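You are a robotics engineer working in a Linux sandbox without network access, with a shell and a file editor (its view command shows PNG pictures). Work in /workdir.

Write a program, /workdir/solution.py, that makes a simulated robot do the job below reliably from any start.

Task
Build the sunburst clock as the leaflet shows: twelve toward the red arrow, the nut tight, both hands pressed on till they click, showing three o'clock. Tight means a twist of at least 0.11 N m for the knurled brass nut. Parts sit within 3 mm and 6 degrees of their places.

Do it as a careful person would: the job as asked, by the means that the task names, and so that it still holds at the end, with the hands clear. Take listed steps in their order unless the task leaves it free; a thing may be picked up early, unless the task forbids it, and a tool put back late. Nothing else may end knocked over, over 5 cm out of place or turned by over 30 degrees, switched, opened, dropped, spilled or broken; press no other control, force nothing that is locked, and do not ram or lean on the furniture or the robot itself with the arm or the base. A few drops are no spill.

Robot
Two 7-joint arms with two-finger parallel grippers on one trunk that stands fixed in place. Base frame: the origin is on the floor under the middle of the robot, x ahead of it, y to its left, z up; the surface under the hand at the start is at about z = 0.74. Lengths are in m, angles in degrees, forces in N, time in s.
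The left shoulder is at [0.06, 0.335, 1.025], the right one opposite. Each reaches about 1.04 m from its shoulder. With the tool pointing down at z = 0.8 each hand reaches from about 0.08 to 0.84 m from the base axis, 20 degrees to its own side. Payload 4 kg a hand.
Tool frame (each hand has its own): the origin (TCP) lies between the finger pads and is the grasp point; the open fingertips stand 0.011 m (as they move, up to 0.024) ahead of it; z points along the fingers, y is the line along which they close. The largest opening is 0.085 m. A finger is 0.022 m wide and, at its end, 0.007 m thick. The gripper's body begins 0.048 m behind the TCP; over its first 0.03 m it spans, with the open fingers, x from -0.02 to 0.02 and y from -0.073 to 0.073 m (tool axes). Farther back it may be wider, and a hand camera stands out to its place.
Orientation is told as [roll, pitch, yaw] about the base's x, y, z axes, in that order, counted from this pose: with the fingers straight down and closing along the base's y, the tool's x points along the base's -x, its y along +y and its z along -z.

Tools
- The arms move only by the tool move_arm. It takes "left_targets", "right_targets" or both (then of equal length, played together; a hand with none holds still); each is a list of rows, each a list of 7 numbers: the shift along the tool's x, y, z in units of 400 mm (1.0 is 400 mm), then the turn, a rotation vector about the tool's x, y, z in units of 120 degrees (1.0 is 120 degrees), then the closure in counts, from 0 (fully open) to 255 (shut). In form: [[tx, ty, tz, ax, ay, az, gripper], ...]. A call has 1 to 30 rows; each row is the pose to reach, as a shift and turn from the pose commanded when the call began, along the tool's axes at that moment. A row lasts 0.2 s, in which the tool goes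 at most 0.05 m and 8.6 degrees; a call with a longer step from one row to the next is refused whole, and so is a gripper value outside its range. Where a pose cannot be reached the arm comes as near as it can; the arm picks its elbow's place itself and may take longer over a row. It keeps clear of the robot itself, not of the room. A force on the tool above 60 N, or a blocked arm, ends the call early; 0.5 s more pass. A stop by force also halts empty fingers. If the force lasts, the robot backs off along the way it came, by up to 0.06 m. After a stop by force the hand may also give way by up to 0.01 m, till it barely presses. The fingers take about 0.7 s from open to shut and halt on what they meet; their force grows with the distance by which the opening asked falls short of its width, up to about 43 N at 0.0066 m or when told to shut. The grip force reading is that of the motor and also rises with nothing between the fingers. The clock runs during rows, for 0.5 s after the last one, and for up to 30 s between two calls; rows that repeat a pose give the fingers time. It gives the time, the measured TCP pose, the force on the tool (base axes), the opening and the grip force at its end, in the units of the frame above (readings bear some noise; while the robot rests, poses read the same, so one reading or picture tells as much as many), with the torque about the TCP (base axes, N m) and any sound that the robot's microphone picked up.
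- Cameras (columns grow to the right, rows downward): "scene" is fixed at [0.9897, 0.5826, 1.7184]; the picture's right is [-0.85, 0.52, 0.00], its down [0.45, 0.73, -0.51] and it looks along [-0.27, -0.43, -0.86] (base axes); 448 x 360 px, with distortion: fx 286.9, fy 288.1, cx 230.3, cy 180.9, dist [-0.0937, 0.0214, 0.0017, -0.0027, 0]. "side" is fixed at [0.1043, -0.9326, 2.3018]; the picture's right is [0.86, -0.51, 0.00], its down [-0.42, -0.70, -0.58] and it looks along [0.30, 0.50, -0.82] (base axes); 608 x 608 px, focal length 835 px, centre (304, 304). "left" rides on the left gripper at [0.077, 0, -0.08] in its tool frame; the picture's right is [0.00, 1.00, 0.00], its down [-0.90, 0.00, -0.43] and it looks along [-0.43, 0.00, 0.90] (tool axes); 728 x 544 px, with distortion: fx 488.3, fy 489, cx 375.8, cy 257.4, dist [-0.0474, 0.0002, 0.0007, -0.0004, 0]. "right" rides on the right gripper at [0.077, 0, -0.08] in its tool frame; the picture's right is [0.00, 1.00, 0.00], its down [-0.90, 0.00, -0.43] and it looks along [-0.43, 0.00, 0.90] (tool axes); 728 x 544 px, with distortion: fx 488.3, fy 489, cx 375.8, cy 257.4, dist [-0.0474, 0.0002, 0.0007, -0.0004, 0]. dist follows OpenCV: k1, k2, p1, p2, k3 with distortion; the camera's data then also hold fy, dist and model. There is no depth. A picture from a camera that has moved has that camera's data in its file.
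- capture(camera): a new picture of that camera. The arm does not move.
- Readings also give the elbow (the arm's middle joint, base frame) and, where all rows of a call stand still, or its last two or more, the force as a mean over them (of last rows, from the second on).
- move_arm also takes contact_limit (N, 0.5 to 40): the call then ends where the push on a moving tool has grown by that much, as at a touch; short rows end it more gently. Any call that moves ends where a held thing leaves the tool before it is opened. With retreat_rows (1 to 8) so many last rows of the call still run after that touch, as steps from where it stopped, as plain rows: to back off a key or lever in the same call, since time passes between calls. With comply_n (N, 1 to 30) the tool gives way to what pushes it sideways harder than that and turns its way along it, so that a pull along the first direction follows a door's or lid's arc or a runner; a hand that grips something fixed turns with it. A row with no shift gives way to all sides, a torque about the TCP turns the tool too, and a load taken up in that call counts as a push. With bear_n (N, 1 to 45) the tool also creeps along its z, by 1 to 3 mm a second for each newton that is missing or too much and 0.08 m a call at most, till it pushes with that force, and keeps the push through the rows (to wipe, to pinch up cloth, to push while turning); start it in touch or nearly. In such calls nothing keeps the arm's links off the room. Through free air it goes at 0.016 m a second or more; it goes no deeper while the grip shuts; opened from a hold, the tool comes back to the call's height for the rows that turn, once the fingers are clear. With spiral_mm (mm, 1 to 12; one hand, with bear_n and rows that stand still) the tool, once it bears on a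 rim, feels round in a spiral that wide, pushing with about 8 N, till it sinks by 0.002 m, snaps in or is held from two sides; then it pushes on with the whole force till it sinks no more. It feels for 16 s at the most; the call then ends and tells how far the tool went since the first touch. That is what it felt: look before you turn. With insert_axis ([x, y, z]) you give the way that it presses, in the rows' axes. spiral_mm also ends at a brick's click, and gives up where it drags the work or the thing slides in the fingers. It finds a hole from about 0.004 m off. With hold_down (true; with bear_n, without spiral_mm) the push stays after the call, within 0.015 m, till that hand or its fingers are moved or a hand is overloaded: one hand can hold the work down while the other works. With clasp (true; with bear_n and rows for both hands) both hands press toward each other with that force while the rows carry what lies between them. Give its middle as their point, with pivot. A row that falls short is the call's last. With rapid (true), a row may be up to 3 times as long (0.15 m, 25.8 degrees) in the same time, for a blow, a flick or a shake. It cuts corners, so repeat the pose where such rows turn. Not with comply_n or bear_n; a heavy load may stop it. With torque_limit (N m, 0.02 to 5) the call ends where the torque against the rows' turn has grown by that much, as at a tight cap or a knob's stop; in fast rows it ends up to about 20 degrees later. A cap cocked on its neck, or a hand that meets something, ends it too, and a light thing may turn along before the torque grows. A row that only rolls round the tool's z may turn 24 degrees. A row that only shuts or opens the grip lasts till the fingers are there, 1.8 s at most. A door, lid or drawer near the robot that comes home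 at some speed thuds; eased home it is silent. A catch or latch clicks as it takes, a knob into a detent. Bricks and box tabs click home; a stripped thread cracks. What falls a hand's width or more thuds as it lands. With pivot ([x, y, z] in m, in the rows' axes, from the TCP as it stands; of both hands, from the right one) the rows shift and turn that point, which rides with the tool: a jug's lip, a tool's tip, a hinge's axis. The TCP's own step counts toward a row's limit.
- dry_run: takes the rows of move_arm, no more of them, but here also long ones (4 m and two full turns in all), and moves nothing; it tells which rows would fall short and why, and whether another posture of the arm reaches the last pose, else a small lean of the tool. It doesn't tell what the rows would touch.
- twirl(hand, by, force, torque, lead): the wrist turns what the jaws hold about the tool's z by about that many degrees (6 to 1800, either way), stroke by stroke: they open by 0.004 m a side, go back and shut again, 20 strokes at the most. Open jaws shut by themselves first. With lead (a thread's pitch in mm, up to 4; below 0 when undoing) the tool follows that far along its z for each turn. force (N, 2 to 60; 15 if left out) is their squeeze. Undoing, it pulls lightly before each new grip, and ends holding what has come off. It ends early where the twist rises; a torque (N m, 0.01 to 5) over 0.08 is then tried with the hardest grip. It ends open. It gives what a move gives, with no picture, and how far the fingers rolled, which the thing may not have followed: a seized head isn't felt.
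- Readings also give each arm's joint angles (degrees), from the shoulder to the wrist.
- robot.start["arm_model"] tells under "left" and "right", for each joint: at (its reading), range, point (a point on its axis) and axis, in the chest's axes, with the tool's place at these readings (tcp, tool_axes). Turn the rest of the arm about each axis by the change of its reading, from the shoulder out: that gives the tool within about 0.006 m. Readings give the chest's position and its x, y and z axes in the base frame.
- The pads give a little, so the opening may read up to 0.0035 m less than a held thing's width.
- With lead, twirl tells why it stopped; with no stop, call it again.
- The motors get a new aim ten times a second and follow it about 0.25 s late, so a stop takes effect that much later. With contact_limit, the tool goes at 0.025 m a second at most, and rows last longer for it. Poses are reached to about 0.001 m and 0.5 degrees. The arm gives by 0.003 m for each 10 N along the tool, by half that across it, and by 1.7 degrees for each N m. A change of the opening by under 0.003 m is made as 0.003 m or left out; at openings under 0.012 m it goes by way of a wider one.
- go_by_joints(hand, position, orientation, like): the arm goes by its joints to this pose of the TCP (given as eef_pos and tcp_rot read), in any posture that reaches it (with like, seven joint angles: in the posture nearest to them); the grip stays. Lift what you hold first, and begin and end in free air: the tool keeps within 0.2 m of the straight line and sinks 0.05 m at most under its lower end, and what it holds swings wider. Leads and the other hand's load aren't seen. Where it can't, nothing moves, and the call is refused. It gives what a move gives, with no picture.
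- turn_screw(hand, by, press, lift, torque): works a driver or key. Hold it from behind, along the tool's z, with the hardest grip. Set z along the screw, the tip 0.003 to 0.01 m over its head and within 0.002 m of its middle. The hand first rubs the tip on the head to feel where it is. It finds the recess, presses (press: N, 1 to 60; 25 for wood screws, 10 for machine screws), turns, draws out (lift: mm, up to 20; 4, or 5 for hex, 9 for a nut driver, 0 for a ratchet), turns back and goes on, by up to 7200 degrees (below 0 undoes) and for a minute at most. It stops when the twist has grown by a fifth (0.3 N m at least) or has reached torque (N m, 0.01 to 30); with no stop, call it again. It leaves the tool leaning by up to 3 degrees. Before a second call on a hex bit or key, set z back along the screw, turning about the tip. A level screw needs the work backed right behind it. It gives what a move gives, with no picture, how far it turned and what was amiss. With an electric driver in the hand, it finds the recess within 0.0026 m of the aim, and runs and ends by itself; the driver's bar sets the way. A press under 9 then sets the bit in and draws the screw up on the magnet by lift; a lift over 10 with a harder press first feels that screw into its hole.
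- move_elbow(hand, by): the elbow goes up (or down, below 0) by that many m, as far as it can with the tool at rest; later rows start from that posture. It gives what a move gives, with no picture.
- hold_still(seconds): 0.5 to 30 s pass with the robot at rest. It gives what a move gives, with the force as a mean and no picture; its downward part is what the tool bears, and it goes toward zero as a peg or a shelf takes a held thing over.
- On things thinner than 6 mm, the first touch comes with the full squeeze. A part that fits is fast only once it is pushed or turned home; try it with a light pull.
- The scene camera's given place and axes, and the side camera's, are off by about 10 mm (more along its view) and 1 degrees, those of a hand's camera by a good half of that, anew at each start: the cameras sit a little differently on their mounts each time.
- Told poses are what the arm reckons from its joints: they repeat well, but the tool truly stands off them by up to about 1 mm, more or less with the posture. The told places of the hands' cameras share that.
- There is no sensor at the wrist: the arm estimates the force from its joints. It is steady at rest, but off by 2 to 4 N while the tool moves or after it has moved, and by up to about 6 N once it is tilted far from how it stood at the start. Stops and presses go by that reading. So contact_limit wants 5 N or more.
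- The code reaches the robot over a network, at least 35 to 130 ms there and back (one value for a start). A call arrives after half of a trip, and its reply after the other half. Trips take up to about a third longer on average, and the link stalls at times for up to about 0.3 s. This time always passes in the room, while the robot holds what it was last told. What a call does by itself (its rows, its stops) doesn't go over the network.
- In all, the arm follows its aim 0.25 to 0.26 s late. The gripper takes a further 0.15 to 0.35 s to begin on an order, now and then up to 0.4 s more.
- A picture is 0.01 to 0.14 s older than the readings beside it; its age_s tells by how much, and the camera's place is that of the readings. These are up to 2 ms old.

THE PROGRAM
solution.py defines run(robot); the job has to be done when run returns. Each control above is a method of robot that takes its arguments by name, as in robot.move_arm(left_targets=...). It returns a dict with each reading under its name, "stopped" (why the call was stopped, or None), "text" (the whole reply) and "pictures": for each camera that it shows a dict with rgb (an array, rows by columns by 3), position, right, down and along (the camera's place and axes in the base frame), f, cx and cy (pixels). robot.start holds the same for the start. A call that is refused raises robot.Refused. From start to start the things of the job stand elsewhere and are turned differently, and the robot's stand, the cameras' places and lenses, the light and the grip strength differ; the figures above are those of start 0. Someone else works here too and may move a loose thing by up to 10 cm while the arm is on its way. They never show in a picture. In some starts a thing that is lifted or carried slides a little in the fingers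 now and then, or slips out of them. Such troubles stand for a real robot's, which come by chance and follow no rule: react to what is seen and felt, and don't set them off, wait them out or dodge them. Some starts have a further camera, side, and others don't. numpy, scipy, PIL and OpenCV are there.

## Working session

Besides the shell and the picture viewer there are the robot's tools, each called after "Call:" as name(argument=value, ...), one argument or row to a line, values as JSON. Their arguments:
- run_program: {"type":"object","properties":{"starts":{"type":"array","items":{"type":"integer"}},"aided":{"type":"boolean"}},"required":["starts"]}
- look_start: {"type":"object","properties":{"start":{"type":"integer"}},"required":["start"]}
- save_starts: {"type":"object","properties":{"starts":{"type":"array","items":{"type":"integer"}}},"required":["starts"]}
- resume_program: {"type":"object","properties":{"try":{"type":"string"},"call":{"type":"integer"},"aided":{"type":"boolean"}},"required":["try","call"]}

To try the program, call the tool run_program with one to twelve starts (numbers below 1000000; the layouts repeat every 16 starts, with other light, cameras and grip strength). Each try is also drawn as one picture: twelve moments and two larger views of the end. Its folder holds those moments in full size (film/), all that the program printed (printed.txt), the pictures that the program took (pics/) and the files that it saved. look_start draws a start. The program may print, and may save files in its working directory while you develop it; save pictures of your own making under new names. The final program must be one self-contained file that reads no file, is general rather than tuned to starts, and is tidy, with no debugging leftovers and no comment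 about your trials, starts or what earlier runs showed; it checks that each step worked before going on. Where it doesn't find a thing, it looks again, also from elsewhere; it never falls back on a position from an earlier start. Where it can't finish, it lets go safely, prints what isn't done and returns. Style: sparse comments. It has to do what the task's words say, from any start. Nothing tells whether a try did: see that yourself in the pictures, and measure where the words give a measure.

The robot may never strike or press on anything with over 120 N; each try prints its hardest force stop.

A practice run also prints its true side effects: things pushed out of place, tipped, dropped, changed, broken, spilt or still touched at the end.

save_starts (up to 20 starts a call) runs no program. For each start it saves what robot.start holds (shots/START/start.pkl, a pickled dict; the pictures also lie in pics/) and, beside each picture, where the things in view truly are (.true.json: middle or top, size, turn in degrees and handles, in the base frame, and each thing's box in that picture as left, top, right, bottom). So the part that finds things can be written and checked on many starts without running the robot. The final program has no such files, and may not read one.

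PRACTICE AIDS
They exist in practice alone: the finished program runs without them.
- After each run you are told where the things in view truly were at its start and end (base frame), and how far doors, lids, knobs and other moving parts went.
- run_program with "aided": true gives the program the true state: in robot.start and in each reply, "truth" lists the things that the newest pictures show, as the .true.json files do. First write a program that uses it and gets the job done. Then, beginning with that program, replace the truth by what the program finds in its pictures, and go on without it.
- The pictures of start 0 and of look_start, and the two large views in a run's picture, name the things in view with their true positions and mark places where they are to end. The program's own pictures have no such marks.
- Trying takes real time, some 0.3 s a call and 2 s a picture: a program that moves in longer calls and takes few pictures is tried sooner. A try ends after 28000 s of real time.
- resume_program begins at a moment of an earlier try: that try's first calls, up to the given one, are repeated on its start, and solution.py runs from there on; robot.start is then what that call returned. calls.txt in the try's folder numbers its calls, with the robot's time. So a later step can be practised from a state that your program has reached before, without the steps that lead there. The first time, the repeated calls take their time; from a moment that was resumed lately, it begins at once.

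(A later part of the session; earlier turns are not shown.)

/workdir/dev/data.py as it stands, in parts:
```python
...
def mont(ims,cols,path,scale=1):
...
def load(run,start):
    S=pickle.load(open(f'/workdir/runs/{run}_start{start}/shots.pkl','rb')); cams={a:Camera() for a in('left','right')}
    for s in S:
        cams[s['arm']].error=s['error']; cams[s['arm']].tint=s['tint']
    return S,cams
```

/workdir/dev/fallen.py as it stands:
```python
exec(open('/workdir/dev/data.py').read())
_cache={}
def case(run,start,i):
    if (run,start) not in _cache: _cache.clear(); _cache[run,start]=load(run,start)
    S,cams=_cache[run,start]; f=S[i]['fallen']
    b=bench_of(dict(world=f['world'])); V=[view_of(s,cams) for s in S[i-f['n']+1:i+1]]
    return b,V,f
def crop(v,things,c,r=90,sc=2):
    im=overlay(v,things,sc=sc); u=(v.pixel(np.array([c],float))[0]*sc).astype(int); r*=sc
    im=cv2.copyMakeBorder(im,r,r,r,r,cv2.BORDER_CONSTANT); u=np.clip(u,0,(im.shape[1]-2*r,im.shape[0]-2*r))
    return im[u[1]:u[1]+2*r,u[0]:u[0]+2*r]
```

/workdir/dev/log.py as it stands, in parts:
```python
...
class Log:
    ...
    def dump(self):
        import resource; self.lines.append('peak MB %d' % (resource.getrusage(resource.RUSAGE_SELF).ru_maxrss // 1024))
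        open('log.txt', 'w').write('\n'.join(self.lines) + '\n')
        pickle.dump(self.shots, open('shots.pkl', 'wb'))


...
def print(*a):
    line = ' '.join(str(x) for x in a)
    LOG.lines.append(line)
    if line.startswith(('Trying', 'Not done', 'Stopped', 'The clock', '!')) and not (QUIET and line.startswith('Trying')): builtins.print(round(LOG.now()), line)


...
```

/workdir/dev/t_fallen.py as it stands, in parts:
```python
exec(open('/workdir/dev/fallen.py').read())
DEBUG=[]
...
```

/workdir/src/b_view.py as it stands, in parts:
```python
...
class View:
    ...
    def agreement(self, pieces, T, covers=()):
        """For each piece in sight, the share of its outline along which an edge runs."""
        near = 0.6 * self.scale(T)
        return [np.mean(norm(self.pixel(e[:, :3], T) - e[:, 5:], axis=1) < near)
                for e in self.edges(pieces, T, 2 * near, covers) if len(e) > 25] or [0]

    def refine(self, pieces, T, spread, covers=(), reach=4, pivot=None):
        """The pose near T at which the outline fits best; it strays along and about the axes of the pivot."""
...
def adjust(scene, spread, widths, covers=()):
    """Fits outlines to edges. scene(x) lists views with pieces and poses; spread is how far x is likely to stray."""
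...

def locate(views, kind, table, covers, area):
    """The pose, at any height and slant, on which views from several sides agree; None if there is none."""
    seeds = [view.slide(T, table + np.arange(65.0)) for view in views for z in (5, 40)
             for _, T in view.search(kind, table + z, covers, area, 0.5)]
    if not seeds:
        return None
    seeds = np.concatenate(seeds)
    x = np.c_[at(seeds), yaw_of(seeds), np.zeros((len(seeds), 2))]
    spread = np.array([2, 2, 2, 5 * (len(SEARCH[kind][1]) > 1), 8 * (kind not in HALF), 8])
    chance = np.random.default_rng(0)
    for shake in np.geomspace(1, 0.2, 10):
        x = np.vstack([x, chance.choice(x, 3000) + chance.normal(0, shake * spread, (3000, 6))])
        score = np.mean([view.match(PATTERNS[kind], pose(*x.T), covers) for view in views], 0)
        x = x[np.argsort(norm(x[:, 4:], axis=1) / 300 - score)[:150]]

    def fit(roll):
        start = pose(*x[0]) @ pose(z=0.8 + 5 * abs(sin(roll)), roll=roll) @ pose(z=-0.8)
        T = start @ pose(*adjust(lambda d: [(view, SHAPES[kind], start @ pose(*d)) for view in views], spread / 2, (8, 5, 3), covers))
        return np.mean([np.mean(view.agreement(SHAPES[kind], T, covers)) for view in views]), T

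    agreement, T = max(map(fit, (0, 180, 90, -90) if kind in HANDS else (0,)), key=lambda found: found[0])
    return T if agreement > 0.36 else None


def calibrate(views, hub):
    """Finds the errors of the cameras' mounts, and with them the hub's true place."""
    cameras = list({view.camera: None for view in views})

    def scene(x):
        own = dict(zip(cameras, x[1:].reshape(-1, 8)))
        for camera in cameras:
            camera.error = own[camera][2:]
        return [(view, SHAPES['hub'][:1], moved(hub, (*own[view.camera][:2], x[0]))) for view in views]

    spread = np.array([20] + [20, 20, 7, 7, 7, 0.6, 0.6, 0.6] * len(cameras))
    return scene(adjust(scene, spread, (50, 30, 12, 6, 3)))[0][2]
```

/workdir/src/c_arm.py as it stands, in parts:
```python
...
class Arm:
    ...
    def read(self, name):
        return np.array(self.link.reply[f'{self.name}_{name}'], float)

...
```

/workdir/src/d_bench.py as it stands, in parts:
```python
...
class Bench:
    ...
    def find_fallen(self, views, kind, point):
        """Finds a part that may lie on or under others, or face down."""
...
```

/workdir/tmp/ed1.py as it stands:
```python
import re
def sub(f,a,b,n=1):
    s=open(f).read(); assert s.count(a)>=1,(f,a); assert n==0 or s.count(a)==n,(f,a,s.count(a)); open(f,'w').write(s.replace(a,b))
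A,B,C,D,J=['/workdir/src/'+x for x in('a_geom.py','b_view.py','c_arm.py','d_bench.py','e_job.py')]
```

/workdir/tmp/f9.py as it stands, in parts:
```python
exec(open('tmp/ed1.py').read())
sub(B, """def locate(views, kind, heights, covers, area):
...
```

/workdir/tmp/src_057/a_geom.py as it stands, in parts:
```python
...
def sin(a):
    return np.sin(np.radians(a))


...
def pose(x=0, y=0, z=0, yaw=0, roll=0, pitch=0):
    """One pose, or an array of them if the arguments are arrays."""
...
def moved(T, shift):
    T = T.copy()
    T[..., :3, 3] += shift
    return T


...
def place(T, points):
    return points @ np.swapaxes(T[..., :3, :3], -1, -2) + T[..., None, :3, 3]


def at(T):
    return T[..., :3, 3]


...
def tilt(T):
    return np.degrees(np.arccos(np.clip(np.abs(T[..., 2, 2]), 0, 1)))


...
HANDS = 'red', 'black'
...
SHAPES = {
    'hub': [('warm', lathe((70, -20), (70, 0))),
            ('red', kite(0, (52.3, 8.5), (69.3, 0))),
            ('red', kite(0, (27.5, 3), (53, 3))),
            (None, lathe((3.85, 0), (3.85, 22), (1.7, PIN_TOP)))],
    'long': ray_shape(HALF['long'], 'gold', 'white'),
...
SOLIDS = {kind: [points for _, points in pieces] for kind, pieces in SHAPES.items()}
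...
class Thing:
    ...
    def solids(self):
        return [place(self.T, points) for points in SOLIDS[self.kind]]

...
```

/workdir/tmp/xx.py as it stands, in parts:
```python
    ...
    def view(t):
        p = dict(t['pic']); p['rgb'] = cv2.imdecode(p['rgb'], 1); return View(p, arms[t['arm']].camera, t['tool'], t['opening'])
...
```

```bash
cd /workdir; cat > tmp/g1.py <<'EOF'
exec(open('/workdir/dev/fallen.py').read())
import inspect as I
src=open('/workdir/src/b_view.py').read()
a=src.index('def locate'); b=src.index('def calibrate')
code=src[a:b].replace("        return np.mean([np.mean(view.agreement","        DBG.append((roll,T,[view.agreement(SHAPES[kind], T, covers) for view in views]))\n        return np.mean([np.mean(view.agreement")
DBG=[]; exec(code)
out=[]
for start in map(int,sys.argv[2:]):
    S,cams=load('057',start)
    for i,s in enumerate(S):
        f=s.get('fallen')
        if f and f['kind'] in HANDS and f['found'] is not None:
            b,V,f=case('057',start,i); DBG.clear()
            t=b.find_fallen(V,f['kind'],f['point'])
            if t is None: print(start,i,'none'); continue
            rec=dict(start=start,i=i,kind=f['kind'],dbg=list(DBG),true=f['true'],crops=[crop(v,[],at(t.T),45,2) for v in V],table=b.table,T=t.T,down=t.face_down)
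            out.append(rec)
    _cache.clear()
pickle.dump(out,open(sys.argv[1],'wb'))
EOF
(python3 tmp/g1.py tmp/hands0.pkl 1000 1003 1006 & python3 tmp/g1.py tmp/hands1.pkl 1009 1010 1013; wait) 2>&1 | tail
cat > tmp/g2.py <<'EOF'
exec(open('/workdir/dev/data.py').read())
R=sum([pickle.load(open(f'tmp/hands{k}.pkl','rb')) for k in (0,1)],[])
ims=[]
for n,r in enumerate(R):
    line=[]
    for roll,T,A in r['dbg']:
        m=np.mean([np.mean(a) for a in A]); boss=np.mean([a[-1] for a in A])
        line.append('%.2f/%.2f z%.0f t%.0f'%(m,boss,min(place(T,np.vstack(SOLIDS[r['kind']]))[:,2])-r['table'],tilt(T)))
    print(n,r['start'],r['i'],r['kind'],'D' if r['down'] else '-',' | '.join(line))
    im=np.hstack(r['crops'][:2]).copy(); cv2.putText(im,str(n),(3,20),0,0.7,(0,255,0),2); ims.append(im)
mont(ims,4,'tmp/hands.png')
EOF
python3 tmp/g2.py
```

```text
1006 274 none
1006 277 none
1006 285 none
1006 288 none
1006 296 none
1006 299 none
1006 307 none
1006 310 none
1006 318 none
1006 321 none
0 1000 24 red - 0.84/0.76 z2 t3 | 0.72/0.59 z-2 t4 | 0.22/0.33 z-1 t81 | 0.16/0.25 z1 t86
1 1000 37 red - 0.96/0.93 z1 t2 | 0.75/0.50 z-3 t3 | 0.19/0.33 z-1 t86 | 0.34/0.43 z-2 t72
2 1000 48 red - 0.93/0.92 z1 t2 | 0.76/0.52 z-3 t3 | 0.20/0.32 z-1 t87 | 0.33/0.44 z-2 t72
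3 1000 59 red - 0.94/0.91 z1 t3 | 0.72/0.53 z-3 t2 | 0.24/0.40 z-2 t82 | 0.39/0.54 z-2 t69
4 1000 85 red - 0.85/0.78 z1 t3 | 0.75/0.59 z-3 t3 | 0.23/0.37 z-1 t86 | 0.37/0.49 z-2 t72
5 1000 109 red - 0.94/0.91 z1 t3 | 0.75/0.52 z-4 t3 | 0.18/0.34 z-2 t85 | 0.29/0.37 z-2 t75
6 1000 117 red - 0.92/0.93 z1 t2 | 0.77/0.55 z-3 t3 | 0.21/0.35 z-1 t86 | 0.36/0.47 z-2 t72
7 1000 134 red - 0.90/0.79 z2 t1 | 0.86/0.73 z-1 t7 | 0.21/0.34 z1 t87 | 0.24/0.30 z3 t82
8 1000 142 red - 0.97/0.95 z2 t2 | 0.77/0.56 z-3 t4 | 0.19/0.30 z-0 t86 | 0.26/0.36 z-1 t77
9 1000 155 red - 0.83/0.78 z2 t2 | 0.82/0.71 z-3 t3 | 0.24/0.42 z-2 t83 | 0.32/0.42 z-2 t72
10 1000 168 red - 0.81/0.81 z1 t3 | 0.79/0.57 z-3 t3 | 0.21/0.36 z-2 t84 | 0.38/0.49 z-2 t69
11 1000 176 red - 0.86/0.88 z1 t3 | 0.76/0.57 z-3 t3 | 0.20/0.34 z-2 t84 | 0.37/0.49 z-2 t71
12 1000 189 red - 0.84/0.74 z2 t3 | 0.67/0.51 z-3 t2 | 0.20/0.35 z-1 t85 | 0.33/0.44 z-2 t72
13 1000 197 red - 0.85/0.81 z2 t2 | 0.81/0.63 z-2 t4 | 0.20/0.33 z0 t86 | 0.32/0.42 z-1 t73
14 1000 210 red - 0.86/0.80 z1 t2 | 0.74/0.58 z-3 t2 | 0.20/0.37 z-2 t83 | 0.35/0.48 z-2 t71
15 1000 218 red - 0.89/0.80 z2 t2 | 0.79/0.62 z-2 t4 | 0.24/0.38 z-1 t82 | 0.20/0.31 z0 t86
16 1000 232 red D 0.81/0.63 z45 t9 | 0.88/0.84 z42 t3 | 0.20/0.31 z43 t89 | 0.24/0.33 z46 t76
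17 1000 235 red D 0.86/0.74 z45 t10 | 0.89/0.85 z43 t4 | 0.23/0.33 z45 t84 | 0.18/0.27 z47 t81
18 1000 243 red - 0.98/0.95 z0 t0 | 0.76/0.52 z-4 t4 | 0.32/0.47 z-2 t76 | 0.48/0.68 z-3 t66
19 1000 253 red - 0.66/0.72 z3 t2 | 0.64/0.67 z-2 t6 | 0.19/0.33 z0 t86 | 0.14/0.25 z1 t86
20 1000 261 red - 0.86/0.85 z0 t3 | 0.77/0.70 z-3 t8 | 0.33/0.38 z-3 t81 | 0.26/0.34 z0 t80
21 1000 269 red D 0.85/0.71 z1 t4 | 0.91/0.91 z-1 t9 | 0.24/0.37 z1 t82 | 0.20/0.27 z2 t83
22 1000 279 red D 0.44/0.40 z-2 t62 | 0.25/0.24 z-4 t43 | 0.58/0.42 z-0 t77 | 0.33/0.35 z1 t67
23 1000 287 red D 0.46/0.39 z-1 t61 | 0.26/0.24 z-3 t41 | 0.67/0.54 z-0 t78 | 0.37/0.37 z1 t67
24 1000 295 red D 0.77/0.59 z4 t4 | 0.95/0.89 z-1 t2 | 0.20/0.28 z-1 t87 | 0.21/0.30 z1 t88
25 1000 303 red D 0.87/0.82 z-0 t9 | 0.97/0.93 z-2 t3 | 0.34/0.44 z-1 t73 | 0.37/0.49 z-3 t67
26 1000 311 red D 0.87/0.84 z-0 t9 | 0.95/0.89 z-2 t3 | 0.33/0.45 z-2 t73 | 0.45/0.62 z-2 t66
27 1000 319 red - 0.98/0.95 z-0 t1 | 0.73/0.49 z-5 t4 | 0.27/0.36 z-2 t85 | 0.24/0.37 z-1 t88
28 1000 335 black - 0.82/0.78 z0 t2 | 0.59/0.39 z-5 t1 | 0.21/0.34 z-2 t87 | 0.31/0.36 z-4 t79
29 1000 345 black - 0.85/0.74 z0 t2 | 0.64/0.38 z-6 t3 | 0.22/0.34 z-4 t82 | 0.36/0.34 z-3 t76
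30 1000 355 black - 0.73/0.81 z0 t2 | 0.62/0.64 z-3 t8 | 0.23/0.25 z-3 t86 | 0.28/0.40 z1 t89
31 1000 363 black - 0.71/0.84 z0 t1 | 0.51/0.43 z-5 t2 | 0.33/0.46 z-2 t89 | 0.41/0.52 z-5 t79
32 1006 171 red - 0.96/0.93 z-0 t1 | 0.66/0.32 z-6 t0 | 0.35/0.51 z-3 t84 | 0.39/0.49 z-4 t74
33 1006 179 red - 0.97/0.94 z-1 t1 | 0.70/0.41 z-7 t2 | 0.31/0.45 z-4 t82 | 0.40/0.52 z-4 t76
34 1006 189 red - 0.91/0.84 z51 t1 | 0.65/0.36 z47 t6 | 0.28/0.40 z48 t80 | 0.25/0.38 z48 t87
35 1006 192 red - 0.97/0.95 z50 t3 | 0.71/0.43 z45 t3 | 0.25/0.36 z47 t81 | 0.30/0.47 z46 t73
36 1006 200 red - 0.97/0.94 z0 t1 | 0.74/0.49 z-5 t3 | 0.32/0.43 z-2 t74 | 0.30/0.42 z-2 t76
37 1006 210 red - 0.98/0.97 z1 t0 | 0.73/0.46 z-5 t3 | 0.28/0.39 z-3 t82 | 0.31/0.47 z-4 t76
38 1006 220 red D 0.86/0.89 z-1 t11 | 0.88/0.76 z-2 t4 | 0.24/0.35 z-2 t89 | 0.23/0.36 z-2 t80
39 1006 228 red - 0.98/0.96 z0 t2 | 0.73/0.47 z-4 t5 | 0.22/0.32 z-1 t87 | 0.29/0.40 z-1 t75
40 1006 242 black - 0.94/0.89 z-0 t1 | 0.68/0.39 z-7 t3 | 0.35/0.37 z-5 t76 | 0.24/0.24 z-2 t86
41 1010 159 red - 0.98/0.96 z50 t1 | 0.59/0.30 z45 t5 | 0.37/0.52 z47 t77 | 0.54/0.68 z45 t70
42 1010 162 red - 0.99/0.98 z50 t1 | 0.72/0.48 z45 t6 | 0.27/0.43 z47 t85 | 0.29/0.39 z47 t88
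43 1010 170 red - 0.99/0.98 z1 t1 | 0.76/0.56 z-4 t5 | 0.21/0.36 z-2 t86 | 0.20/0.34 z-1 t84
44 1010 180 red - 0.83/0.85 z0 t2 | 0.75/0.68 z-3 t3 | 0.23/0.41 z-2 t84 | 0.42/0.58 z-3 t68
45 1010 188 red - 0.98/0.97 z0 t1 | 0.81/0.66 z-3 t7 | 0.30/0.42 z-2 t74 | 0.48/0.67 z-3 t65
46 1010 198 red - 0.98/0.96 z0 t1 | 0.76/0.51 z-5 t3 | 0.22/0.34 z-2 t88 | 0.23/0.37 z-1 t82
47 1010 214 black - 0.77/0.84 z-1 t10 | 0.75/0.71 z-2 t4 | 0.32/0.39 z-2 t74 | 0.18/0.19 z-4 t80
48 1010 224 black - 0.95/0.91 z0 t1 | 0.65/0.38 z-6 t3 | 0.25/0.31 z-4 t83 | 0.29/0.33 z-2 t90
49 1010 234 black - 0.94/0.95 z0 t1 | 0.66/0.43 z-5 t2 | 0.40/0.44 z-5 t73 | 0.31/0.32 z-1 t85
50 1010 242 black - 0.97/1.00 z0 t0 | 0.67/0.41 z-6 t2 | 0.40/0.45 z-5 t74 | 0.27/0.36 z-2 t86
51 1013 31 black - 0.82/0.87 z-0 t1 | 0.60/0.44 z-6 t3 | 0.31/0.35 z-2 t88 | 0.38/0.45 z-6 t76
52 1013 61 black - 0.82/0.85 z-1 t1 | 0.64/0.47 z-6 t4 | 0.32/0.37 z-2 t88 | 0.33/0.38 z-6 t78
53 1013 86 black - 0.87/0.91 z0 t1 | 0.65/0.48 z-6 t3 | 0.29/0.40 z-2 t88 | 0.37/0.44 z-5 t76
54 1013 97 black - 0.81/0.86 z-1 t1 | 0.59/0.42 z-7 t3 | 0.34/0.48 z-4 t88 | 0.36/0.42 z-6 t77
55 1013 111 black - 0.81/0.86 z-1 t1 | 0.58/0.39 z-7 t3 | 0.34/0.40 z-2 t88 | 0.35/0.41 z-6 t77
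56 1013 124 black - 0.89/0.93 z-1 t1 | 0.64/0.39 z-7 t3 | 0.35/0.38 z-2 t88 | 0.37/0.43 z-6 t75
57 1013 132 black - 0.81/0.84 z-1 t1 | 0.61/0.45 z-7 t3 | 0.32/0.46 z-4 t88 | 0.36/0.43 z-6 t77
58 1013 145 black - 0.86/0.91 z-1 t1 | 0.61/0.42 z-7 t3 | 0.33/0.47 z-5 t83 | 0.38/0.44 z-7 t76
59 1013 156 black - 0.85/0.88 z-1 t1 | 0.61/0.38 z-8 t3 | 0.33/0.48 z-5 t83 | 0.41/0.46 z-7 t76
60 1013 166 black - 0.84/0.87 z-0 t1 | 0.59/0.37 z-6 t3 | 0.28/0.37 z-3 t89 | 0.36/0.43 z-6 t76
61 1013 177 black - 0.71/0.72 z-1 t1 | 0.57/0.40 z-7 t2 | 0.29/0.41 z-5 t84 | 0.38/0.45 z-6 t78
62 1013 190 black - 0.71/0.74 z-1 t2 | 0.48/0.34 z-7 t3 | 0.35/0.50 z-4 t89 | 0.38/0.46 z-6 t78
63 1013 204 black - 0.84/0.86 z-1 t1 | 0.56/0.34 z-8 t2 | 0.29/0.39 z-3 t89 | 0.39/0.45 z-6 t76
64 1013 218 black - 0.82/0.84 z-0 t1 | 0.59/0.40 z-7 t3 | 0.29/0.38 z-3 t89 | 0.38/0.44 z-6 t77
65 1013 232 black - 0.70/0.79 z-1 t2 | 0.47/0.37 z-7 t1 | 0.31/0.45 z-3 t89 | 0.38/0.45 z-6 t78
66 1013 246 black - 0.78/0.83 z-1 t1 | 0.60/0.42 z-7 t3 | 0.27/0.37 z-3 t87 | 0.37/0.44 z-6 t76
```

```bash
cd /workdir; cat > tmp/g3.py <<'EOF'
exec(open('/workdir/dev/data.py').read())
R=sum([pickle.load(open(f'tmp/hands{k}.pkl','rb')) for k in (0,1)],[])
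ims=[]
for n in (7,9,10,16,17,19,21,24,25,26,38,47):
    r=R[n]
    im=np.hstack(r['crops'][:3]).copy(); cv2.putText(im,str(n),(3,20),0,0.7,(0,255,0),2); ims.append(im)
mont(ims,2,'tmp/hands.png')
EOF
python3 tmp/g3.py
```

```text
(no output)
```

View /workdir/tmp/hands.png

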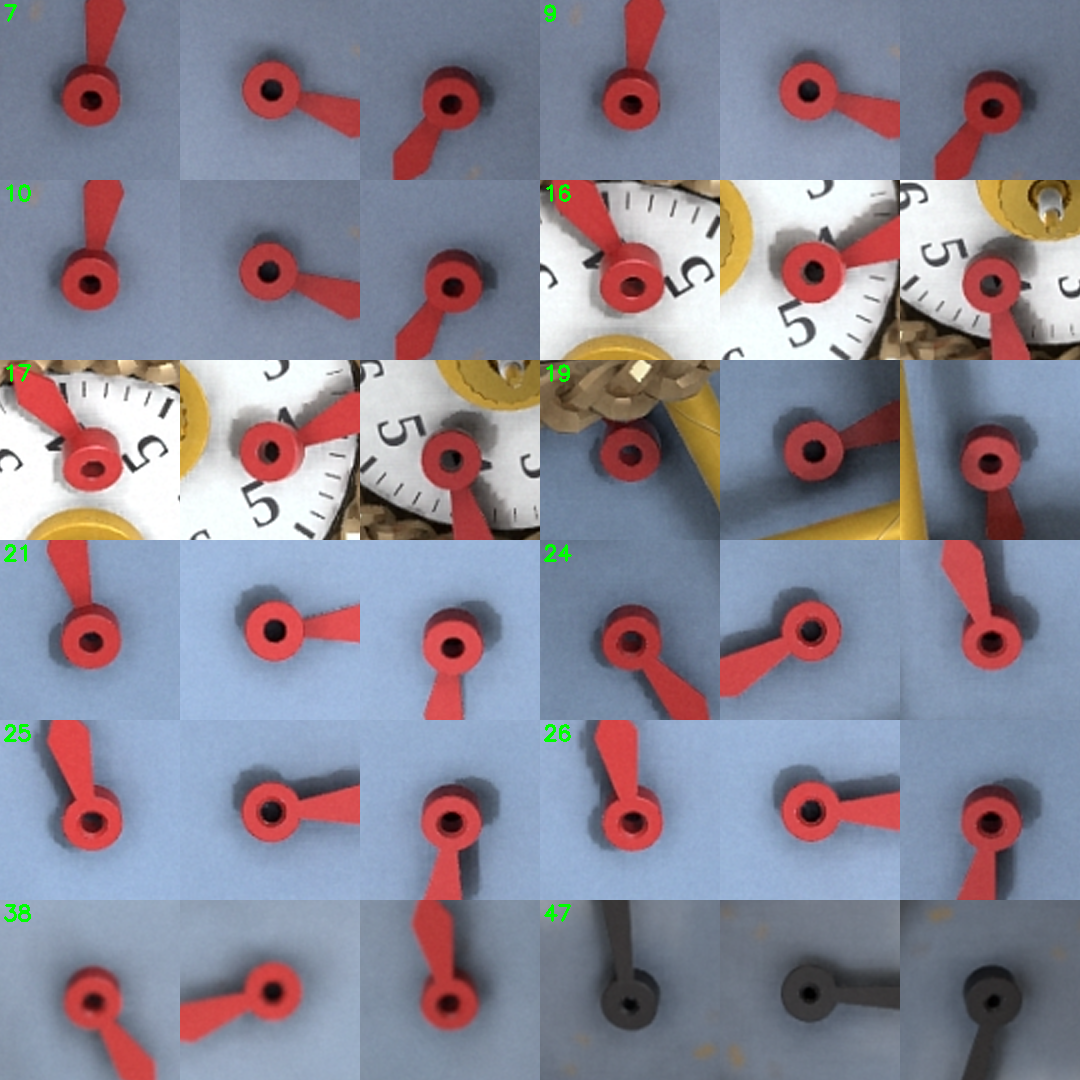

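```bash
cd /workdir; cat > tmp/g4.py <<'EOF'
exec(open('/workdir/dev/fallen.py').read())
R=sum([pickle.load(open(f'tmp/hands{k}.pkl','rb')) for k in (0,1)],[])
down={24,25,26,38}
for n,r in enumerate(R):
    if n not in (0,4,7,9,10,13,16,17,19,20,21,22,24,25,26,30,38,44,47,62): continue
    b,V,f=case('057',r['start'],r['i']); kind=r['kind']; P=SHAPES[kind]
    line=[]
    for roll,T,A in r['dbg'][:2]:
        m=np.mean([np.mean(a) for a in A])
        m2=np.mean([np.mean(v.agreement(P,v.refine(P,T,(1,1,0,0,0,0),reach=1.5,pivot=pose(*at(T))))) for v in V])
        # joint fit with per-view shifts
        def scene(d): return [(v,P,moved(T@pose(*d[:6]),(*d[6+2*k:8+2*k],0))) for k,v in enumerate(V)]
        d=adjust(scene,np.array([1,1,1,2,4,4]+[0.6,0.6]*len(V)),(5,3,2.5))
        m3=np.mean([np.mean(v.agreement(P,U)) for v,_,U in scene(d)])
        line.append('%.2f %.2f %.2f t%2.0f %2.0f'%(m,m2,m3,tilt(T),tilt(scene(d)[0][2])))
    print('%2d'%n,kind,'D' if n in down else '-',' | '.join(line))
EOF
python3 tmp/g4.py
```

```text
 0 red - 0.84 0.97 0.98 t 3  3 | 0.72 0.84 0.90 t 4  9
 4 red - 0.85 0.98 0.98 t 3  2 | 0.75 0.85 0.90 t 3  9
 7 red - 0.90 0.97 0.98 t 1  1 | 0.86 0.86 0.93 t 7 11
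 9 red - 0.83 0.97 0.97 t 2  0 | 0.82 0.82 0.86 t 3  8
10 red - 0.81 0.97 0.98 t 3  1 | 0.79 0.81 0.86 t 3  8
13 red - 0.85 0.98 0.98 t 2  1 | 0.81 0.85 0.92 t 4  9
16 red - 0.81 0.85 0.93 t 9 14 | 0.88 0.89 0.88 t 3  3
17 red - 0.86 0.88 0.99 t10 15 | 0.89 0.89 0.89 t 4  4
19 red - 0.66 0.69 0.74 t 2  2 | 0.64 0.65 0.72 t 6 11
20 red - 0.86 0.89 0.89 t 3  2 | 0.77 0.84 0.87 t 8 11
21 red - 0.85 0.97 0.98 t 4  2 | 0.91 0.94 0.97 t 9 12
22 red - 0.44 0.45 0.64 t62 72 | 0.25 0.27 0.29 t43 51
24 red D 0.77 0.81 0.85 t 4  1 | 0.95 0.94 0.94 t 2  2
25 red D 0.87 0.86 0.88 t 9 11 | 0.97 0.97 0.96 t 3  2
26 red D 0.87 0.88 0.89 t 9 11 | 0.95 0.97 0.98 t 3  1
30 black - 0.73 0.85 0.85 t 2  3 | 0.62 0.68 0.75 t 8 10
38 red D 0.86 0.89 0.90 t11 13 | 0.88 0.95 0.95 t 4  3
44 red - 0.83 0.98 0.98 t 2  1 | 0.75 0.87 0.95 t 3 10
47 black - 0.77 0.75 0.79 t10  9 | 0.75 0.84 0.85 t 4  3
62 black - 0.71 0.93 0.95 t 2  3 | 0.48 0.64 0.67 t 3  5
```

```bash
cd /workdir; cp -r src tmp/src_058; cat > tmp/g5.py <<'EOF'
exec(open('tmp/ed1.py').read())
s=open(B).read()
a,b=s.index("    def fit(roll):"),s.index("def calibrate(")
s=s[:a]+'''    def fit(roll):
        start = pose(*x[0]) @ pose(z=0.8 + 5 * abs(sin(roll)), roll=roll) @ pose(z=-0.8)

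        def scene(d):  # each view may be a little out of place
            return [(view, SHAPES[kind], moved(start @ pose(*d[:6]), (*off, 0))) for view, off in zip(views, d[6:].reshape(-1, 2))]

        d = adjust(scene, np.r_[spread / 2, [0.6] * 2 * len(views)], (8, 5, 3, 2.5), covers)
        return np.mean([np.mean(view.agreement(pieces, T, covers)) for view, pieces, T in scene(d)]), start @ pose(*d[:6])

    fits = [fit(roll) for roll in ((0, 180, 90, -90) if kind in HANDS else (0,))]
    agreement, T = max(fits, key=lambda found: found[0] - tilt(found[1]) / 300)
    return T if agreement > 0.36 else None


'''+s[b:]
open(B,'w').write(s)
EOF
python3 tmp/g5.py
cat > tmp/g6.py <<'EOF'
exec(open('/workdir/dev/fallen.py').read())
src=open('/workdir/src/b_view.py').read()
a=src.index('def locate'); b=src.index('def calibrate')
DBG=[]; exec(src[a:b].replace("    return T if agreement > 0.36 else None","    DBG.append(agreement)\n    return T"))
for start in map(int,sys.argv[1:]):
    S,cams=load('057',start); last=None
    for i,s in enumerate(S):
        f=s.get('fallen')
        if f:
            key=(f['kind'],str([np.round(np.array(t['centre'])*300) for t in f['true']]))
            if key==last and f['kind'] in HANDS: continue
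            last=key
            b,V,f=case('057',start,i); DBG.clear()
            t=b.find_fallen(V,f['kind'],f['point'])
            true=f['true'] and 1000*np.array(f['true'][0]['centre'])
            if t is None: print(start,i,f['kind'],'noseed',np.round(true)); continue
            P=np.vstack(t.solids()); c=(P.min(0)+P.max(0))/2
            print(start,i,f['kind'],'%.2f'%DBG[0],'err',np.round(norm((c-true)[:2]),1) if len(true) else '-',np.round((c-true)[2],1) if len(true) else '','t%.0f'%tilt(t.T),'C'*bool(t.caught)+'D'*t.face_down)
    _cache.clear()
EOF
(python3 tmp/g6.py 1000 1003 1006 > tmp/o1.txt 2>&1 & python3 tmp/g6.py 1009 1010 1013 > tmp/o2.txt 2>&1; wait); cat tmp/o1.txt tmp/o2.txt | sort -k3,3 -k4,4n | awk '{printf "%s | ", $0; if (NR%2==0) print ""}'
```

```text
1006 102 bezel 0.43 err 1.1 -3.2 t23 C | 1013 121 bezel 0.46 err 0.4 -2.9 t15 C | 
1010 86 bezel 0.49 err 0.7 -2.1 t18 C | 1000 131 bezel 0.51 err 2.1 -0.3 t0 C | 
1009 115 bezel 0.51 err 1.1 -2.3 t16 C | 1010 94 bezel 0.51 err 0.5 0.1 t0  | 
1006 252 black 0.28 err 47.5 0.1 t25 C | 1010 214 black 0.82 err 1.9 0.1 t0 CD | 
1000 355 black 0.85 err 4.7 -0.3 t0 C | 1000 345 black 0.94 err 0.5 -0.3 t0  | 
1000 363 black 0.94 err 1.6 -0.3 t0  | 1010 224 black 0.94 err 1.9 0.1 t0  | 
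1006 242 black 0.95 err 2.0 -1.0 t0  | 1010 234 black 0.95 err 2.7 0.1 t0 C | 
1010 242 black 0.95 err 0.5 0.1 t0  | 1013 156 black 0.96 err 0.6 0.7 t0  | 
1013 177 black 0.96 err 0.7 0.7 t0  | 1013 204 black 0.96 err 0.7 0.7 t0  | 
1013 232 black 0.96 err 0.5 0.7 t0  | 1013 246 black 0.96 err 0.6 0.7 t0  | 
1013 31 black 0.96 err 0.6 0.7 t0  | 1000 335 black 0.97 err 4.4 -0.3 t0  | 
1013 124 black 0.97 err 0.5 0.7 t0  | 1013 190 black 0.97 err 0.4 0.7 t0  | 
1013 218 black 0.97 err 0.7 0.7 t0  | 1013 86 black 0.97 err 0.8 0.7 t0  | 
1013 97 black 0.97 err 0.6 0.7 t0  | 1013 61 black 0.98 err 0.6 0.7 t0  | 
1006 83 dial 0.96 err 0.5 -3.9 t8 C | 1009 88 dial 0.96 err 1.8 -4.3 t15 C | 
1013 89 dial 0.96 err 0.8 1.4 t0 C | 1000 106 dial 0.97 err 0.5 0.2 t0 C | 
1009 96 dial 0.97 err 1.7 -4.5 t15 C | 1010 67 dial 0.98 err 1.1 -3.5 t11 C | 
1003 106 long noseed [787. 203. 747.] | 1003 115 long noseed [787. 203. 747.] | 
1003 124 long noseed [787. 203. 747.] | 1003 133 long noseed [787. 203. 747.] | 
1003 142 long noseed [787. 203. 747.] | 1003 151 long noseed [787. 203. 747.] | 
1003 160 long noseed [787. 203. 747.] | 1003 169 long noseed [787. 203. 747.] | 
1003 178 long noseed [787. 203. 747.] | 1003 187 long noseed [787. 203. 747.] | 
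1003 196 long noseed [787. 203. 747.] | 1003 205 long noseed [787. 203. 747.] | 
1003 214 long noseed [787. 203. 747.] | 1003 25 long noseed [787. 203. 747.] | 
1003 34 long noseed [787. 203. 747.] | 1003 43 long noseed [787. 203. 747.] | 
1003 61 long noseed [787. 203. 747.] | 1003 70 long noseed [787. 203. 747.] | 
1003 79 long noseed [787. 203. 747.] | 1003 88 long noseed [787. 203. 747.] | 
1003 97 long noseed [787. 203. 747.] | 1009 34 long noseed [658. 101. 784.] | 
1000 34 long 0.80 err 1.0 -0.6 t0 C | 1006 25 long 0.88 err 1.6 -1.3 t0 C | 
1000 45 long 0.91 err 0.6 -0.6 t0 C | 1009 31 long 0.91 err 1.1 0.2 t3 C | 
1013 34 long 0.91 err 0.7 0.4 t0  | 1000 56 long 0.95 err 0.7 -0.6 t0  | 
1009 182 nut 0.09 err 162.4 -30.6 t6 C | 1009 198 nut 0.11 err 159.4 -26.6 t8 C | 
1009 150 nut 0.12 err 163.7 -31.5 t9 C | 1009 158 nut 0.13 err 160.2 -26.8 t4 C | 
1009 174 nut 0.13 err 163.6 -28.5 t13 C | 1009 190 nut 0.13 err 163.5 -27.2 t11 C | 
1009 206 nut 0.16 err 159.6 -24.6 t6 C | 1009 166 nut 0.17 err 160.6 -28.7 t13 C | 
1013 196 nut 0.17 err 9.2 9.6 t3 C | 1013 207 nut 0.17 err 6.8 8.4 t6 C | 
1013 210 nut 0.22 err 6.1 6.5 t2 C | 1013 249 nut 0.23 err 7.5 8.4 t6 C | 
1013 252 nut 0.23 err 5.8 6.9 t5 C | 1013 238 nut 0.24 err 6.5 6.7 t3 C | 
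1013 193 nut 0.26 err 8.2 8.7 t2 C | 1013 235 nut 0.26 err 5.8 7.3 t5 C | 
1013 221 nut 0.27 err 5.3 7.8 t5 C | 1013 224 nut 0.29 err 6.1 7.0 t2 C | 
1013 148 nut 0.63 err 1.1 -0.4 t1 C | 1000 165 nut 0.64 err 1.2 -0.3 t0 C | 
1000 207 nut 0.70 err 1.4 2.6 t1 C | 1000 186 nut 0.71 err 0.5 -0.3 t0 C | 
1006 137 nut 0.72 err 1.3 -1.2 t2 C | 1010 122 nut 0.74 err 0.6 0.5 t3 C | 
1006 134 nut 0.78 err 1.0 -3.1 t5 C | 1006 152 nut 0.78 err 0.8 -1.0 t0 C | 
1013 169 nut 0.79 err 1.5 0.7 t0 C | 1010 125 nut 0.80 err 0.5 -0.1 t1 C | 
1013 180 nut 0.87 err 1.2 0.7 t0  | 1006 119 nut 0.90 err 0.5 -1.5 t1 C | 
1009 140 nut 0.90 err 0.3 0.4 t0  | 1010 140 nut 0.90 err 0.5 0.1 t0  | 
1010 107 nut 1.00 err 0.7 -0.8 t3 C | 1000 279 red 0.59 err 0.2 1.7 t77 CD | 
1000 287 red 0.67 err 0.4 2.2 t78 CD | 1000 253 red 0.72 err 1.2 -0.3 t0 CD | 
1000 232 red 0.89 err 0.8 -4.7 t3 CD | 1000 261 red 0.89 err 1.0 -0.3 t0 C | 
1006 189 red 0.91 err 1.2 -0.3 t0 C | 1000 295 red 0.94 err 1.6 -0.3 t0 CD | 
1006 220 red 0.96 err 1.7 -1.0 t0 CD | 1000 134 red 0.97 err 2.7 2.3 t1 C | 
1000 168 red 0.97 err 2.8 -0.3 t0  | 1000 189 red 0.97 err 2.3 -0.3 t0  | 
1000 210 red 0.97 err 2.3 -0.3 t0  | 1000 24 red 0.97 err 2.3 -0.3 t0  | 
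1000 269 red 0.97 err 0.8 -0.3 t0 CD | 1000 303 red 0.97 err 0.2 -0.3 t0 CD | 
1000 311 red 0.97 err 1.0 -0.3 t0 CD | 1000 319 red 0.97 err 2.1 -0.3 t0  | 
1000 37 red 0.97 err 2.3 -0.3 t0  | 1000 48 red 0.97 err 2.3 -0.3 t0  | 
1000 59 red 0.97 err 2.2 -0.3 t0  | 1006 171 red 0.97 err 2.1 -1.0 t0 C | 
1006 179 red 0.97 err 2.3 -1.0 t0  | 1006 200 red 0.97 err 0.8 -1.0 t0  | 
1010 188 red 0.97 err 1.0 0.1 t0  | 1010 198 red 0.97 err 0.5 0.1 t0  | 
1000 109 red 0.98 err 2.6 -0.3 t0  | 1000 243 red 0.98 err 0.4 -0.3 t0  | 
1006 210 red 0.98 err 2.4 -1.0 t0  | 1006 228 red 0.98 err 1.1 -1.0 t0  | 
1010 159 red 0.98 err 2.2 -0.9 t1 C | 1010 180 red 0.98 err 1.4 0.1 t0 C | 
1010 170 red 0.99 err 0.5 0.1 t0  | 1006 58 short 0.80 err 0.4 -1.3 t0 C | 
1013 64 short 0.86 err 1.9 0.4 t0  | 1009 68 short 0.89 err 0.5 0.1 t0  | 
1009 60 short 0.91 err 1.3 0.1 t0 C | 
```

```bash
cd /workdir; cat > tmp/g7.py <<'EOF'
exec(open('/workdir/dev/fallen.py').read())
R=sum([pickle.load(open(f'tmp/hands{k}.pkl','rb')) for k in (0,1)],[])
down={24,25,26,38,47}
src=open('/workdir/src/b_view.py').read()
a=src.index('def locate'); b=src.index('def calibrate')
DBG=[]; code=src[a:b].replace("    return T if agreement > 0.36 else None","    DBG.extend(fits); DBG.append(x[0])\n    return T")
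for old,new in zip(sys.argv[1::2],sys.argv[2::2]):
    assert old in code; code=code.replace(old,new)
exec(code)
for n,r in enumerate(R):
    if n not in (7,9,16,17,19,20,21,24,25,26,30,38,44,47): continue
    b,V,f=case('057',r['start'],r['i']); kind=r['kind']; DBG.clear()
    t=b.find_fallen(V,kind,f['point'])
    print('%2d'%n,kind,'D' if n in down else '-','D' if t.face_down else '-',' | '.join('%.2f t%2.0f z%.1f'%(a,tilt(T),T[2,3]-b.table) for a,T in DBG[:2]),DBG[-1][[2,4,5]]-(b.table,0,0))
EOF
python3 tmp/g7.py
```

```text
 7 red - - 0.97 t 1 z2.7 | 0.86 t 8 z7.1 [4. 0. 0.]
 9 red - - 0.97 t 0 z1.2 | 0.79 t 4 z4.5 [1. 0. 0.]
16 red - D 0.83 t 9 z47.5 | 0.89 t 3 z50.7 [48.  0.  0.]
17 red - D 0.84 t 8 z46.9 | 0.90 t 4 z50.5 [48.  0.  0.]
19 red - D 0.69 t 2 z2.4 | 0.72 t 9 z6.5 [4. 0. 0.]
20 red - - 0.89 t 3 z1.1 | 0.83 t 9 z5.3 [1.88 0.71 0.2 ]
21 red - D 0.84 t 6 z4.0 | 0.97 t10 z7.3 [5. 0. 0.]
24 red D D 0.85 t 1 z4.6 | 0.94 t 1 z6.4 [3. 0. 0.]
25 red D D 0.86 t 9 z0.7 | 0.97 t 2 z5.6 [1. 0. 0.]
26 red D D 0.89 t 9 z0.8 | 0.97 t 2 z5.7 [1. 0. 0.]
30 black - - 0.85 t 4 z1.0 | 0.69 t 9 z5.3 [ 1.27 -2.12  5.56]
38 red D D 0.88 t11 z0.7 | 0.96 t 3 z5.8 [1. 0. 0.]
44 red - - 0.98 t 1 z0.4 | 0.83 t 7 z4.3 [1. 0. 0.]
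47 black D D 0.77 t 8 z0.6 | 0.82 t 3 z5.5 [ 1.15  1.75 -2.51]
```

```bash
cd /workdir; python3 tmp/g7.py "np.r_[spread / 2, " "np.r_[spread * (1, 1, 2, 1, 1, 1), " > tmp/o1.txt & python3 tmp/g7.py "np.r_[spread / 2, " "np.r_[spread, " "(8, 5, 3, 2.5)" "(8, 8, 5, 5, 3, 2.5)" > tmp/o2.txt; wait; paste <(cut -d'[' -f1 tmp/o1.txt) <(cut -d'[' -f1 tmp/o2.txt | cut -c7-)
```

```text
 7 red - - 0.97 t 0 z1.5 | 0.93 t12 z9.0 	 - - 0.98 t 0 z1.8 | 0.93 t11 z8.5 
 9 red - - 0.97 t 0 z1.3 | 0.92 t12 z8.8 	 - - 0.97 t 0 z1.3 | 0.94 t11 z7.9 
16 red - - 0.92 t15 z43.9 | 0.88 t 3 z51.3 	 - - 0.93 t15 z44.4 | 0.88 t 3 z51.1 
17 red - - 0.97 t15 z43.9 | 0.89 t 4 z51.2 	 - - 0.98 t15 z44.4 | 0.89 t 4 z51.1 
19 red - - 0.72 t 1 z0.6 | 0.72 t12 z7.8 	 - D 0.70 t 9 z3.4 | 0.73 t12 z7.5 
20 red - - 0.89 t 1 z0.4 | 0.87 t12 z7.5 	 - - 0.88 t 1 z0.6 | 0.87 t11 z6.8 
21 red - - 0.98 t 1 z0.6 | 0.97 t12 z8.0 	 - D 0.89 t 7 z3.5 | 0.97 t12 z7.9 
24 red D D 0.87 t12 z-0.2 | 0.94 t 1 z7.6 	 D D 0.88 t12 z0.2 | 0.94 t 1 z7.2 
25 red D D 0.88 t11 z0.1 | 0.97 t 1 z7.7 	 D D 0.88 t11 z0.2 | 0.97 t 1 z7.1 
26 red D D 0.90 t11 z0.2 | 0.98 t 1 z7.8 	 D D 0.90 t11 z0.3 | 0.98 t 1 z7.2 
30 black - - 0.85 t 4 z0.8 | 0.78 t11 z8.0 	ck - - 0.85 t 4 z0.8 | 0.77 t10 z7.2 
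38 red D D 0.90 t12 z0.2 | 0.95 t 3 z7.8 	 D D 0.90 t12 z0.3 | 0.95 t 3 z7.3 
44 red - - 0.98 t 1 z-0.1 | 0.95 t11 z7.4 	 - - 0.98 t 1 z0.1 | 0.95 t11 z6.7 
47 black D D 0.78 t 9 z0.2 | 0.84 t 3 z8.0 	ck D D 0.78 t 9 z0.3 | 0.84 t 3 z7.3 
```

```bash
cd /workdir; cat > tmp/g8.py <<'EOF'
exec(open('tmp/ed1.py').read())
sub(B,"np.r_[spread / 2, ","np.r_[spread, ")
sub(B,"spread = np.array([2, 2, 2, 5 *","spread = np.array([2, 2, 4, 5 *")
EOF
python3 tmp/g8.py; sed -i 's/if key==last and f\[.kind.\] in HANDS: continue/if key==last and (f["kind"] in HANDS or start==1003): continue/' tmp/g6.py
(python3 tmp/g6.py 1000 1003 1006 > tmp/o1.txt 2>&1 & python3 tmp/g6.py 1009 1010 1013 > tmp/o2.txt 2>&1; wait); cat tmp/o1.txt tmp/o2.txt | grep -v -E '(red|black) 0.9[5-9] err [0-2]\.. -?[01].. t0 $' | sort -k3,3 -k4,4n | awk '{printf "%s | ", $0; if (NR%3==0) print ""}'
```

```text
1006 102 bezel 0.43 err 0.9 -2.7 t23 C | 1009 115 bezel 0.52 err 1.2 -2.5 t16 C | 1013 121 bezel 0.54 err 0.2 -4.2 t16 C | 
1000 131 bezel 0.56 err 1.9 -0.3 t0 C | 1010 86 bezel 0.56 err 0.6 -3.6 t17 C | 1010 94 bezel 0.61 err 0.3 0.1 t0  | 
1006 252 black 0.20 err 45.5 -6.7 t26 CD | 1010 214 black 0.84 err 2.2 0.1 t0 CD | 1000 355 black 0.85 err 4.7 -0.3 t0 C | 
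1000 345 black 0.94 err 0.6 -0.3 t0  | 1006 242 black 0.94 err 2.0 -1.0 t0  | 1010 224 black 0.94 err 1.9 0.1 t0  | 
1010 234 black 0.95 err 2.8 0.1 t0 C | 1000 335 black 0.97 err 4.5 -0.3 t0  | 1006 83 dial 0.96 err 0.5 -3.9 t8 C | 
1009 88 dial 0.96 err 1.9 -4.3 t15 C | 1013 89 dial 0.96 err 0.8 1.3 t0 C | 1000 106 dial 0.97 err 0.6 0.2 t0 C | 
1009 96 dial 0.97 err 1.7 -4.7 t15 C | 1010 67 dial 0.98 err 0.8 -3.5 t11 C | 1003 25 long noseed [787. 203. 747.] | 
1009 34 long noseed [658. 101. 784.] | 1000 34 long 0.86 err 1.0 -0.6 t0 C | 1006 25 long 0.90 err 1.6 -1.3 t0 C | 
1000 45 long 0.91 err 0.6 -0.6 t0 C | 1013 34 long 0.91 err 0.7 0.4 t0  | 1009 31 long 0.92 err 0.8 0.2 t3 C | 
1000 56 long 0.95 err 0.7 -0.6 t0  | 1009 206 nut 0.16 err 159.8 -21.9 t8 C | 1009 198 nut 0.17 err 159.6 -21.5 t4 C | 
1013 193 nut 0.17 err 7.6 11.8 t3 C | 1009 174 nut 0.18 err 160.3 -23.6 t5 C | 1009 166 nut 0.19 err 163.4 -20.3 t7 C | 
1009 158 nut 0.20 err 160.2 -24.3 t8 C | 1013 196 nut 0.20 err 8.7 8.1 t15 C | 1013 207 nut 0.20 err 6.8 6.9 t21 C | 
1013 210 nut 0.20 err 5.6 5.0 t10 C | 1013 249 nut 0.22 err 7.2 6.9 t25 C | 1013 224 nut 0.23 err 5.5 5.3 t17 C | 
1013 252 nut 0.23 err 6.9 3.6 t4 C | 1013 238 nut 0.26 err 3.2 12.1 t17 C | 1013 221 nut 0.32 err 6.0 8.0 t33 C | 
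1013 235 nut 0.32 err 6.8 8.1 t34 C | 1009 150 nut 0.38 err 163.4 -24.3 t47 C | 1009 190 nut 0.43 err 163.9 -29.9 t47 C | 
1009 182 nut 0.52 err 162.6 -23.1 t48 C | 1000 186 nut 0.60 err 0.7 0.4 t25 C | 1013 148 nut 0.64 err 1.0 -0.5 t3 C | 
1000 207 nut 0.69 err 0.9 0.3 t24 C | 1006 152 nut 0.70 err 1.4 -0.7 t24 C | 1013 180 nut 0.71 err 1.7 1.4 t25 C | 
1000 165 nut 0.73 err 0.7 -0.3 t0 C | 1006 137 nut 0.74 err 1.1 -2.1 t3 C | 1010 140 nut 0.75 err 1.3 0.5 t25 C | 
1013 169 nut 0.78 err 1.8 0.7 t0 C | 1010 125 nut 0.79 err 0.8 0.9 t25 C | 1006 134 nut 0.81 err 0.9 -3.2 t10 C | 
1010 122 nut 0.83 err 0.8 -0.7 t5 C | 1009 140 nut 0.89 err 0.5 0.4 t0  | 1006 119 nut 0.90 err 0.3 -2.2 t1 C | 
1010 107 nut 1.00 err 0.6 -1.2 t3 C | 1000 279 red 0.64 err 1.7 0.2 t72 C | 1000 287 red 0.67 err 1.5 0.9 t71 C | 
1000 253 red 0.72 err 1.2 -0.3 t0 C | 1000 261 red 0.89 err 0.5 -0.3 t0 C | 1006 189 red 0.91 err 1.2 -0.5 t0 C | 
1000 232 red 0.93 err 0.4 -3.7 t15 C | 1000 295 red 0.94 err 1.5 -0.3 t0 CD | 1006 220 red 0.95 err 1.7 -1.0 t0 CD | 
1000 303 red 0.97 err 0.3 -0.3 t0 CD | 1006 171 red 0.97 err 2.1 -1.0 t0 C | 1000 311 red 0.98 err 0.9 -0.3 t0 CD | 
1010 159 red 0.98 err 2.4 -0.3 t1 C | 1010 180 red 0.98 err 1.3 0.1 t0 C | 1006 58 short 0.82 err 0.6 -1.3 t0 C | 
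1013 64 short 0.88 err 1.8 0.4 t0  | 1009 68 short 0.90 err 0.4 0.1 t0  | 1009 60 short 0.91 err 1.2 0.1 t0 C | 
```

```bash
cd /workdir; cat > tmp/g8.py <<'EOF'
exec(open('tmp/ed1.py').read())
sub(B,"np.r_[spread, ","np.r_[leeway, ")
sub(B,"spread = np.array([2, 2, 4, 5 *","spread = np.array([2, 2, 2, 5 *")
sub(B,"""    chance = np.random.default_rng(0)
""","""    leeway = spread * ((1, 1, 2, 1, 1, 1) if kind in HANDS else 0.5)
    chance = np.random.default_rng(0)
""")
EOF
python3 tmp/g8.py
(python3 tmp/g6.py 1000 1003 1006 > tmp/o1.txt 2>&1 & python3 tmp/g6.py 1009 1010 1013 > tmp/o2.txt 2>&1; wait); cat tmp/o1.txt tmp/o2.txt | grep -E 'nut|D|t[1-9]' | sort -k3,3 -k4,4n | cut -d' ' -f2- | awk '{printf "%s | ", $0; if (NR%4==0) print ""}'; awk 'length>130{print FILENAME": "FNR": "length}' src/*.py
```

```text
102 bezel 0.43 err 1.1 -3.2 t23 C | 121 bezel 0.46 err 0.4 -2.9 t15 C | 86 bezel 0.49 err 0.7 -2.1 t18 C | 115 bezel 0.51 err 1.1 -2.3 t16 C | 
252 black 0.27 err 47.6 -9.3 t24 CD | 214 black 0.84 err 2.3 0.1 t0 CD | 83 dial 0.96 err 0.5 -3.9 t8 C | 88 dial 0.96 err 1.8 -4.3 t15 C | 
96 dial 0.97 err 1.7 -4.5 t15 C | 67 dial 0.98 err 1.1 -3.5 t11 C | 31 long 0.91 err 1.1 0.2 t3 C | 182 nut 0.09 err 162.4 -30.6 t6 C | 
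198 nut 0.11 err 159.4 -26.6 t8 C | 150 nut 0.12 err 163.7 -31.5 t9 C | 158 nut 0.13 err 160.2 -26.8 t4 C | 174 nut 0.13 err 163.6 -28.5 t13 C | 
190 nut 0.13 err 163.5 -27.2 t11 C | 206 nut 0.16 err 159.6 -24.6 t6 C | 166 nut 0.17 err 160.6 -28.7 t13 C | 196 nut 0.17 err 9.2 9.6 t3 C | 
207 nut 0.17 err 6.8 8.4 t6 C | 210 nut 0.22 err 6.1 6.5 t2 C | 249 nut 0.23 err 7.5 8.4 t6 C | 252 nut 0.23 err 5.8 6.9 t5 C | 
238 nut 0.24 err 6.5 6.7 t3 C | 193 nut 0.26 err 8.2 8.7 t2 C | 235 nut 0.26 err 5.8 7.3 t5 C | 221 nut 0.27 err 5.3 7.8 t5 C | 
224 nut 0.29 err 6.1 7.0 t2 C | 148 nut 0.63 err 1.1 -0.4 t1 C | 165 nut 0.64 err 1.2 -0.3 t0 C | 207 nut 0.70 err 1.4 2.6 t1 C | 
186 nut 0.71 err 0.5 -0.3 t0 C | 137 nut 0.72 err 1.3 -1.2 t2 C | 122 nut 0.74 err 0.6 0.5 t3 C | 134 nut 0.78 err 1.0 -3.1 t5 C | 
152 nut 0.78 err 0.8 -1.0 t0 C | 169 nut 0.79 err 1.5 0.7 t0 C | 125 nut 0.80 err 0.5 -0.1 t1 C | 180 nut 0.87 err 1.2 0.7 t0  | 
119 nut 0.90 err 0.5 -1.5 t1 C | 140 nut 0.90 err 0.3 0.4 t0  | 140 nut 0.90 err 0.5 0.1 t0  | 107 nut 1.00 err 0.7 -0.8 t3 C | 
279 red 0.65 err 1.8 0.2 t72 C | 287 red 0.70 err 0.4 1.7 t80 CD | 232 red 0.92 err 0.4 -3.6 t15 C | 295 red 0.94 err 1.5 -0.3 t0 CD | 
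220 red 0.95 err 1.7 -1.0 t0 CD | 303 red 0.97 err 0.3 -0.3 t0 CD | 311 red 0.98 err 0.9 -0.3 t0 CD | 159 red 0.98 err 2.4 -0.3 t1 C | 
src/b_view.py: 279: 131
src/d_bench.py: 59: 135
src/e_job.py: 300: 137
src/e_job.py: 423: 132
```

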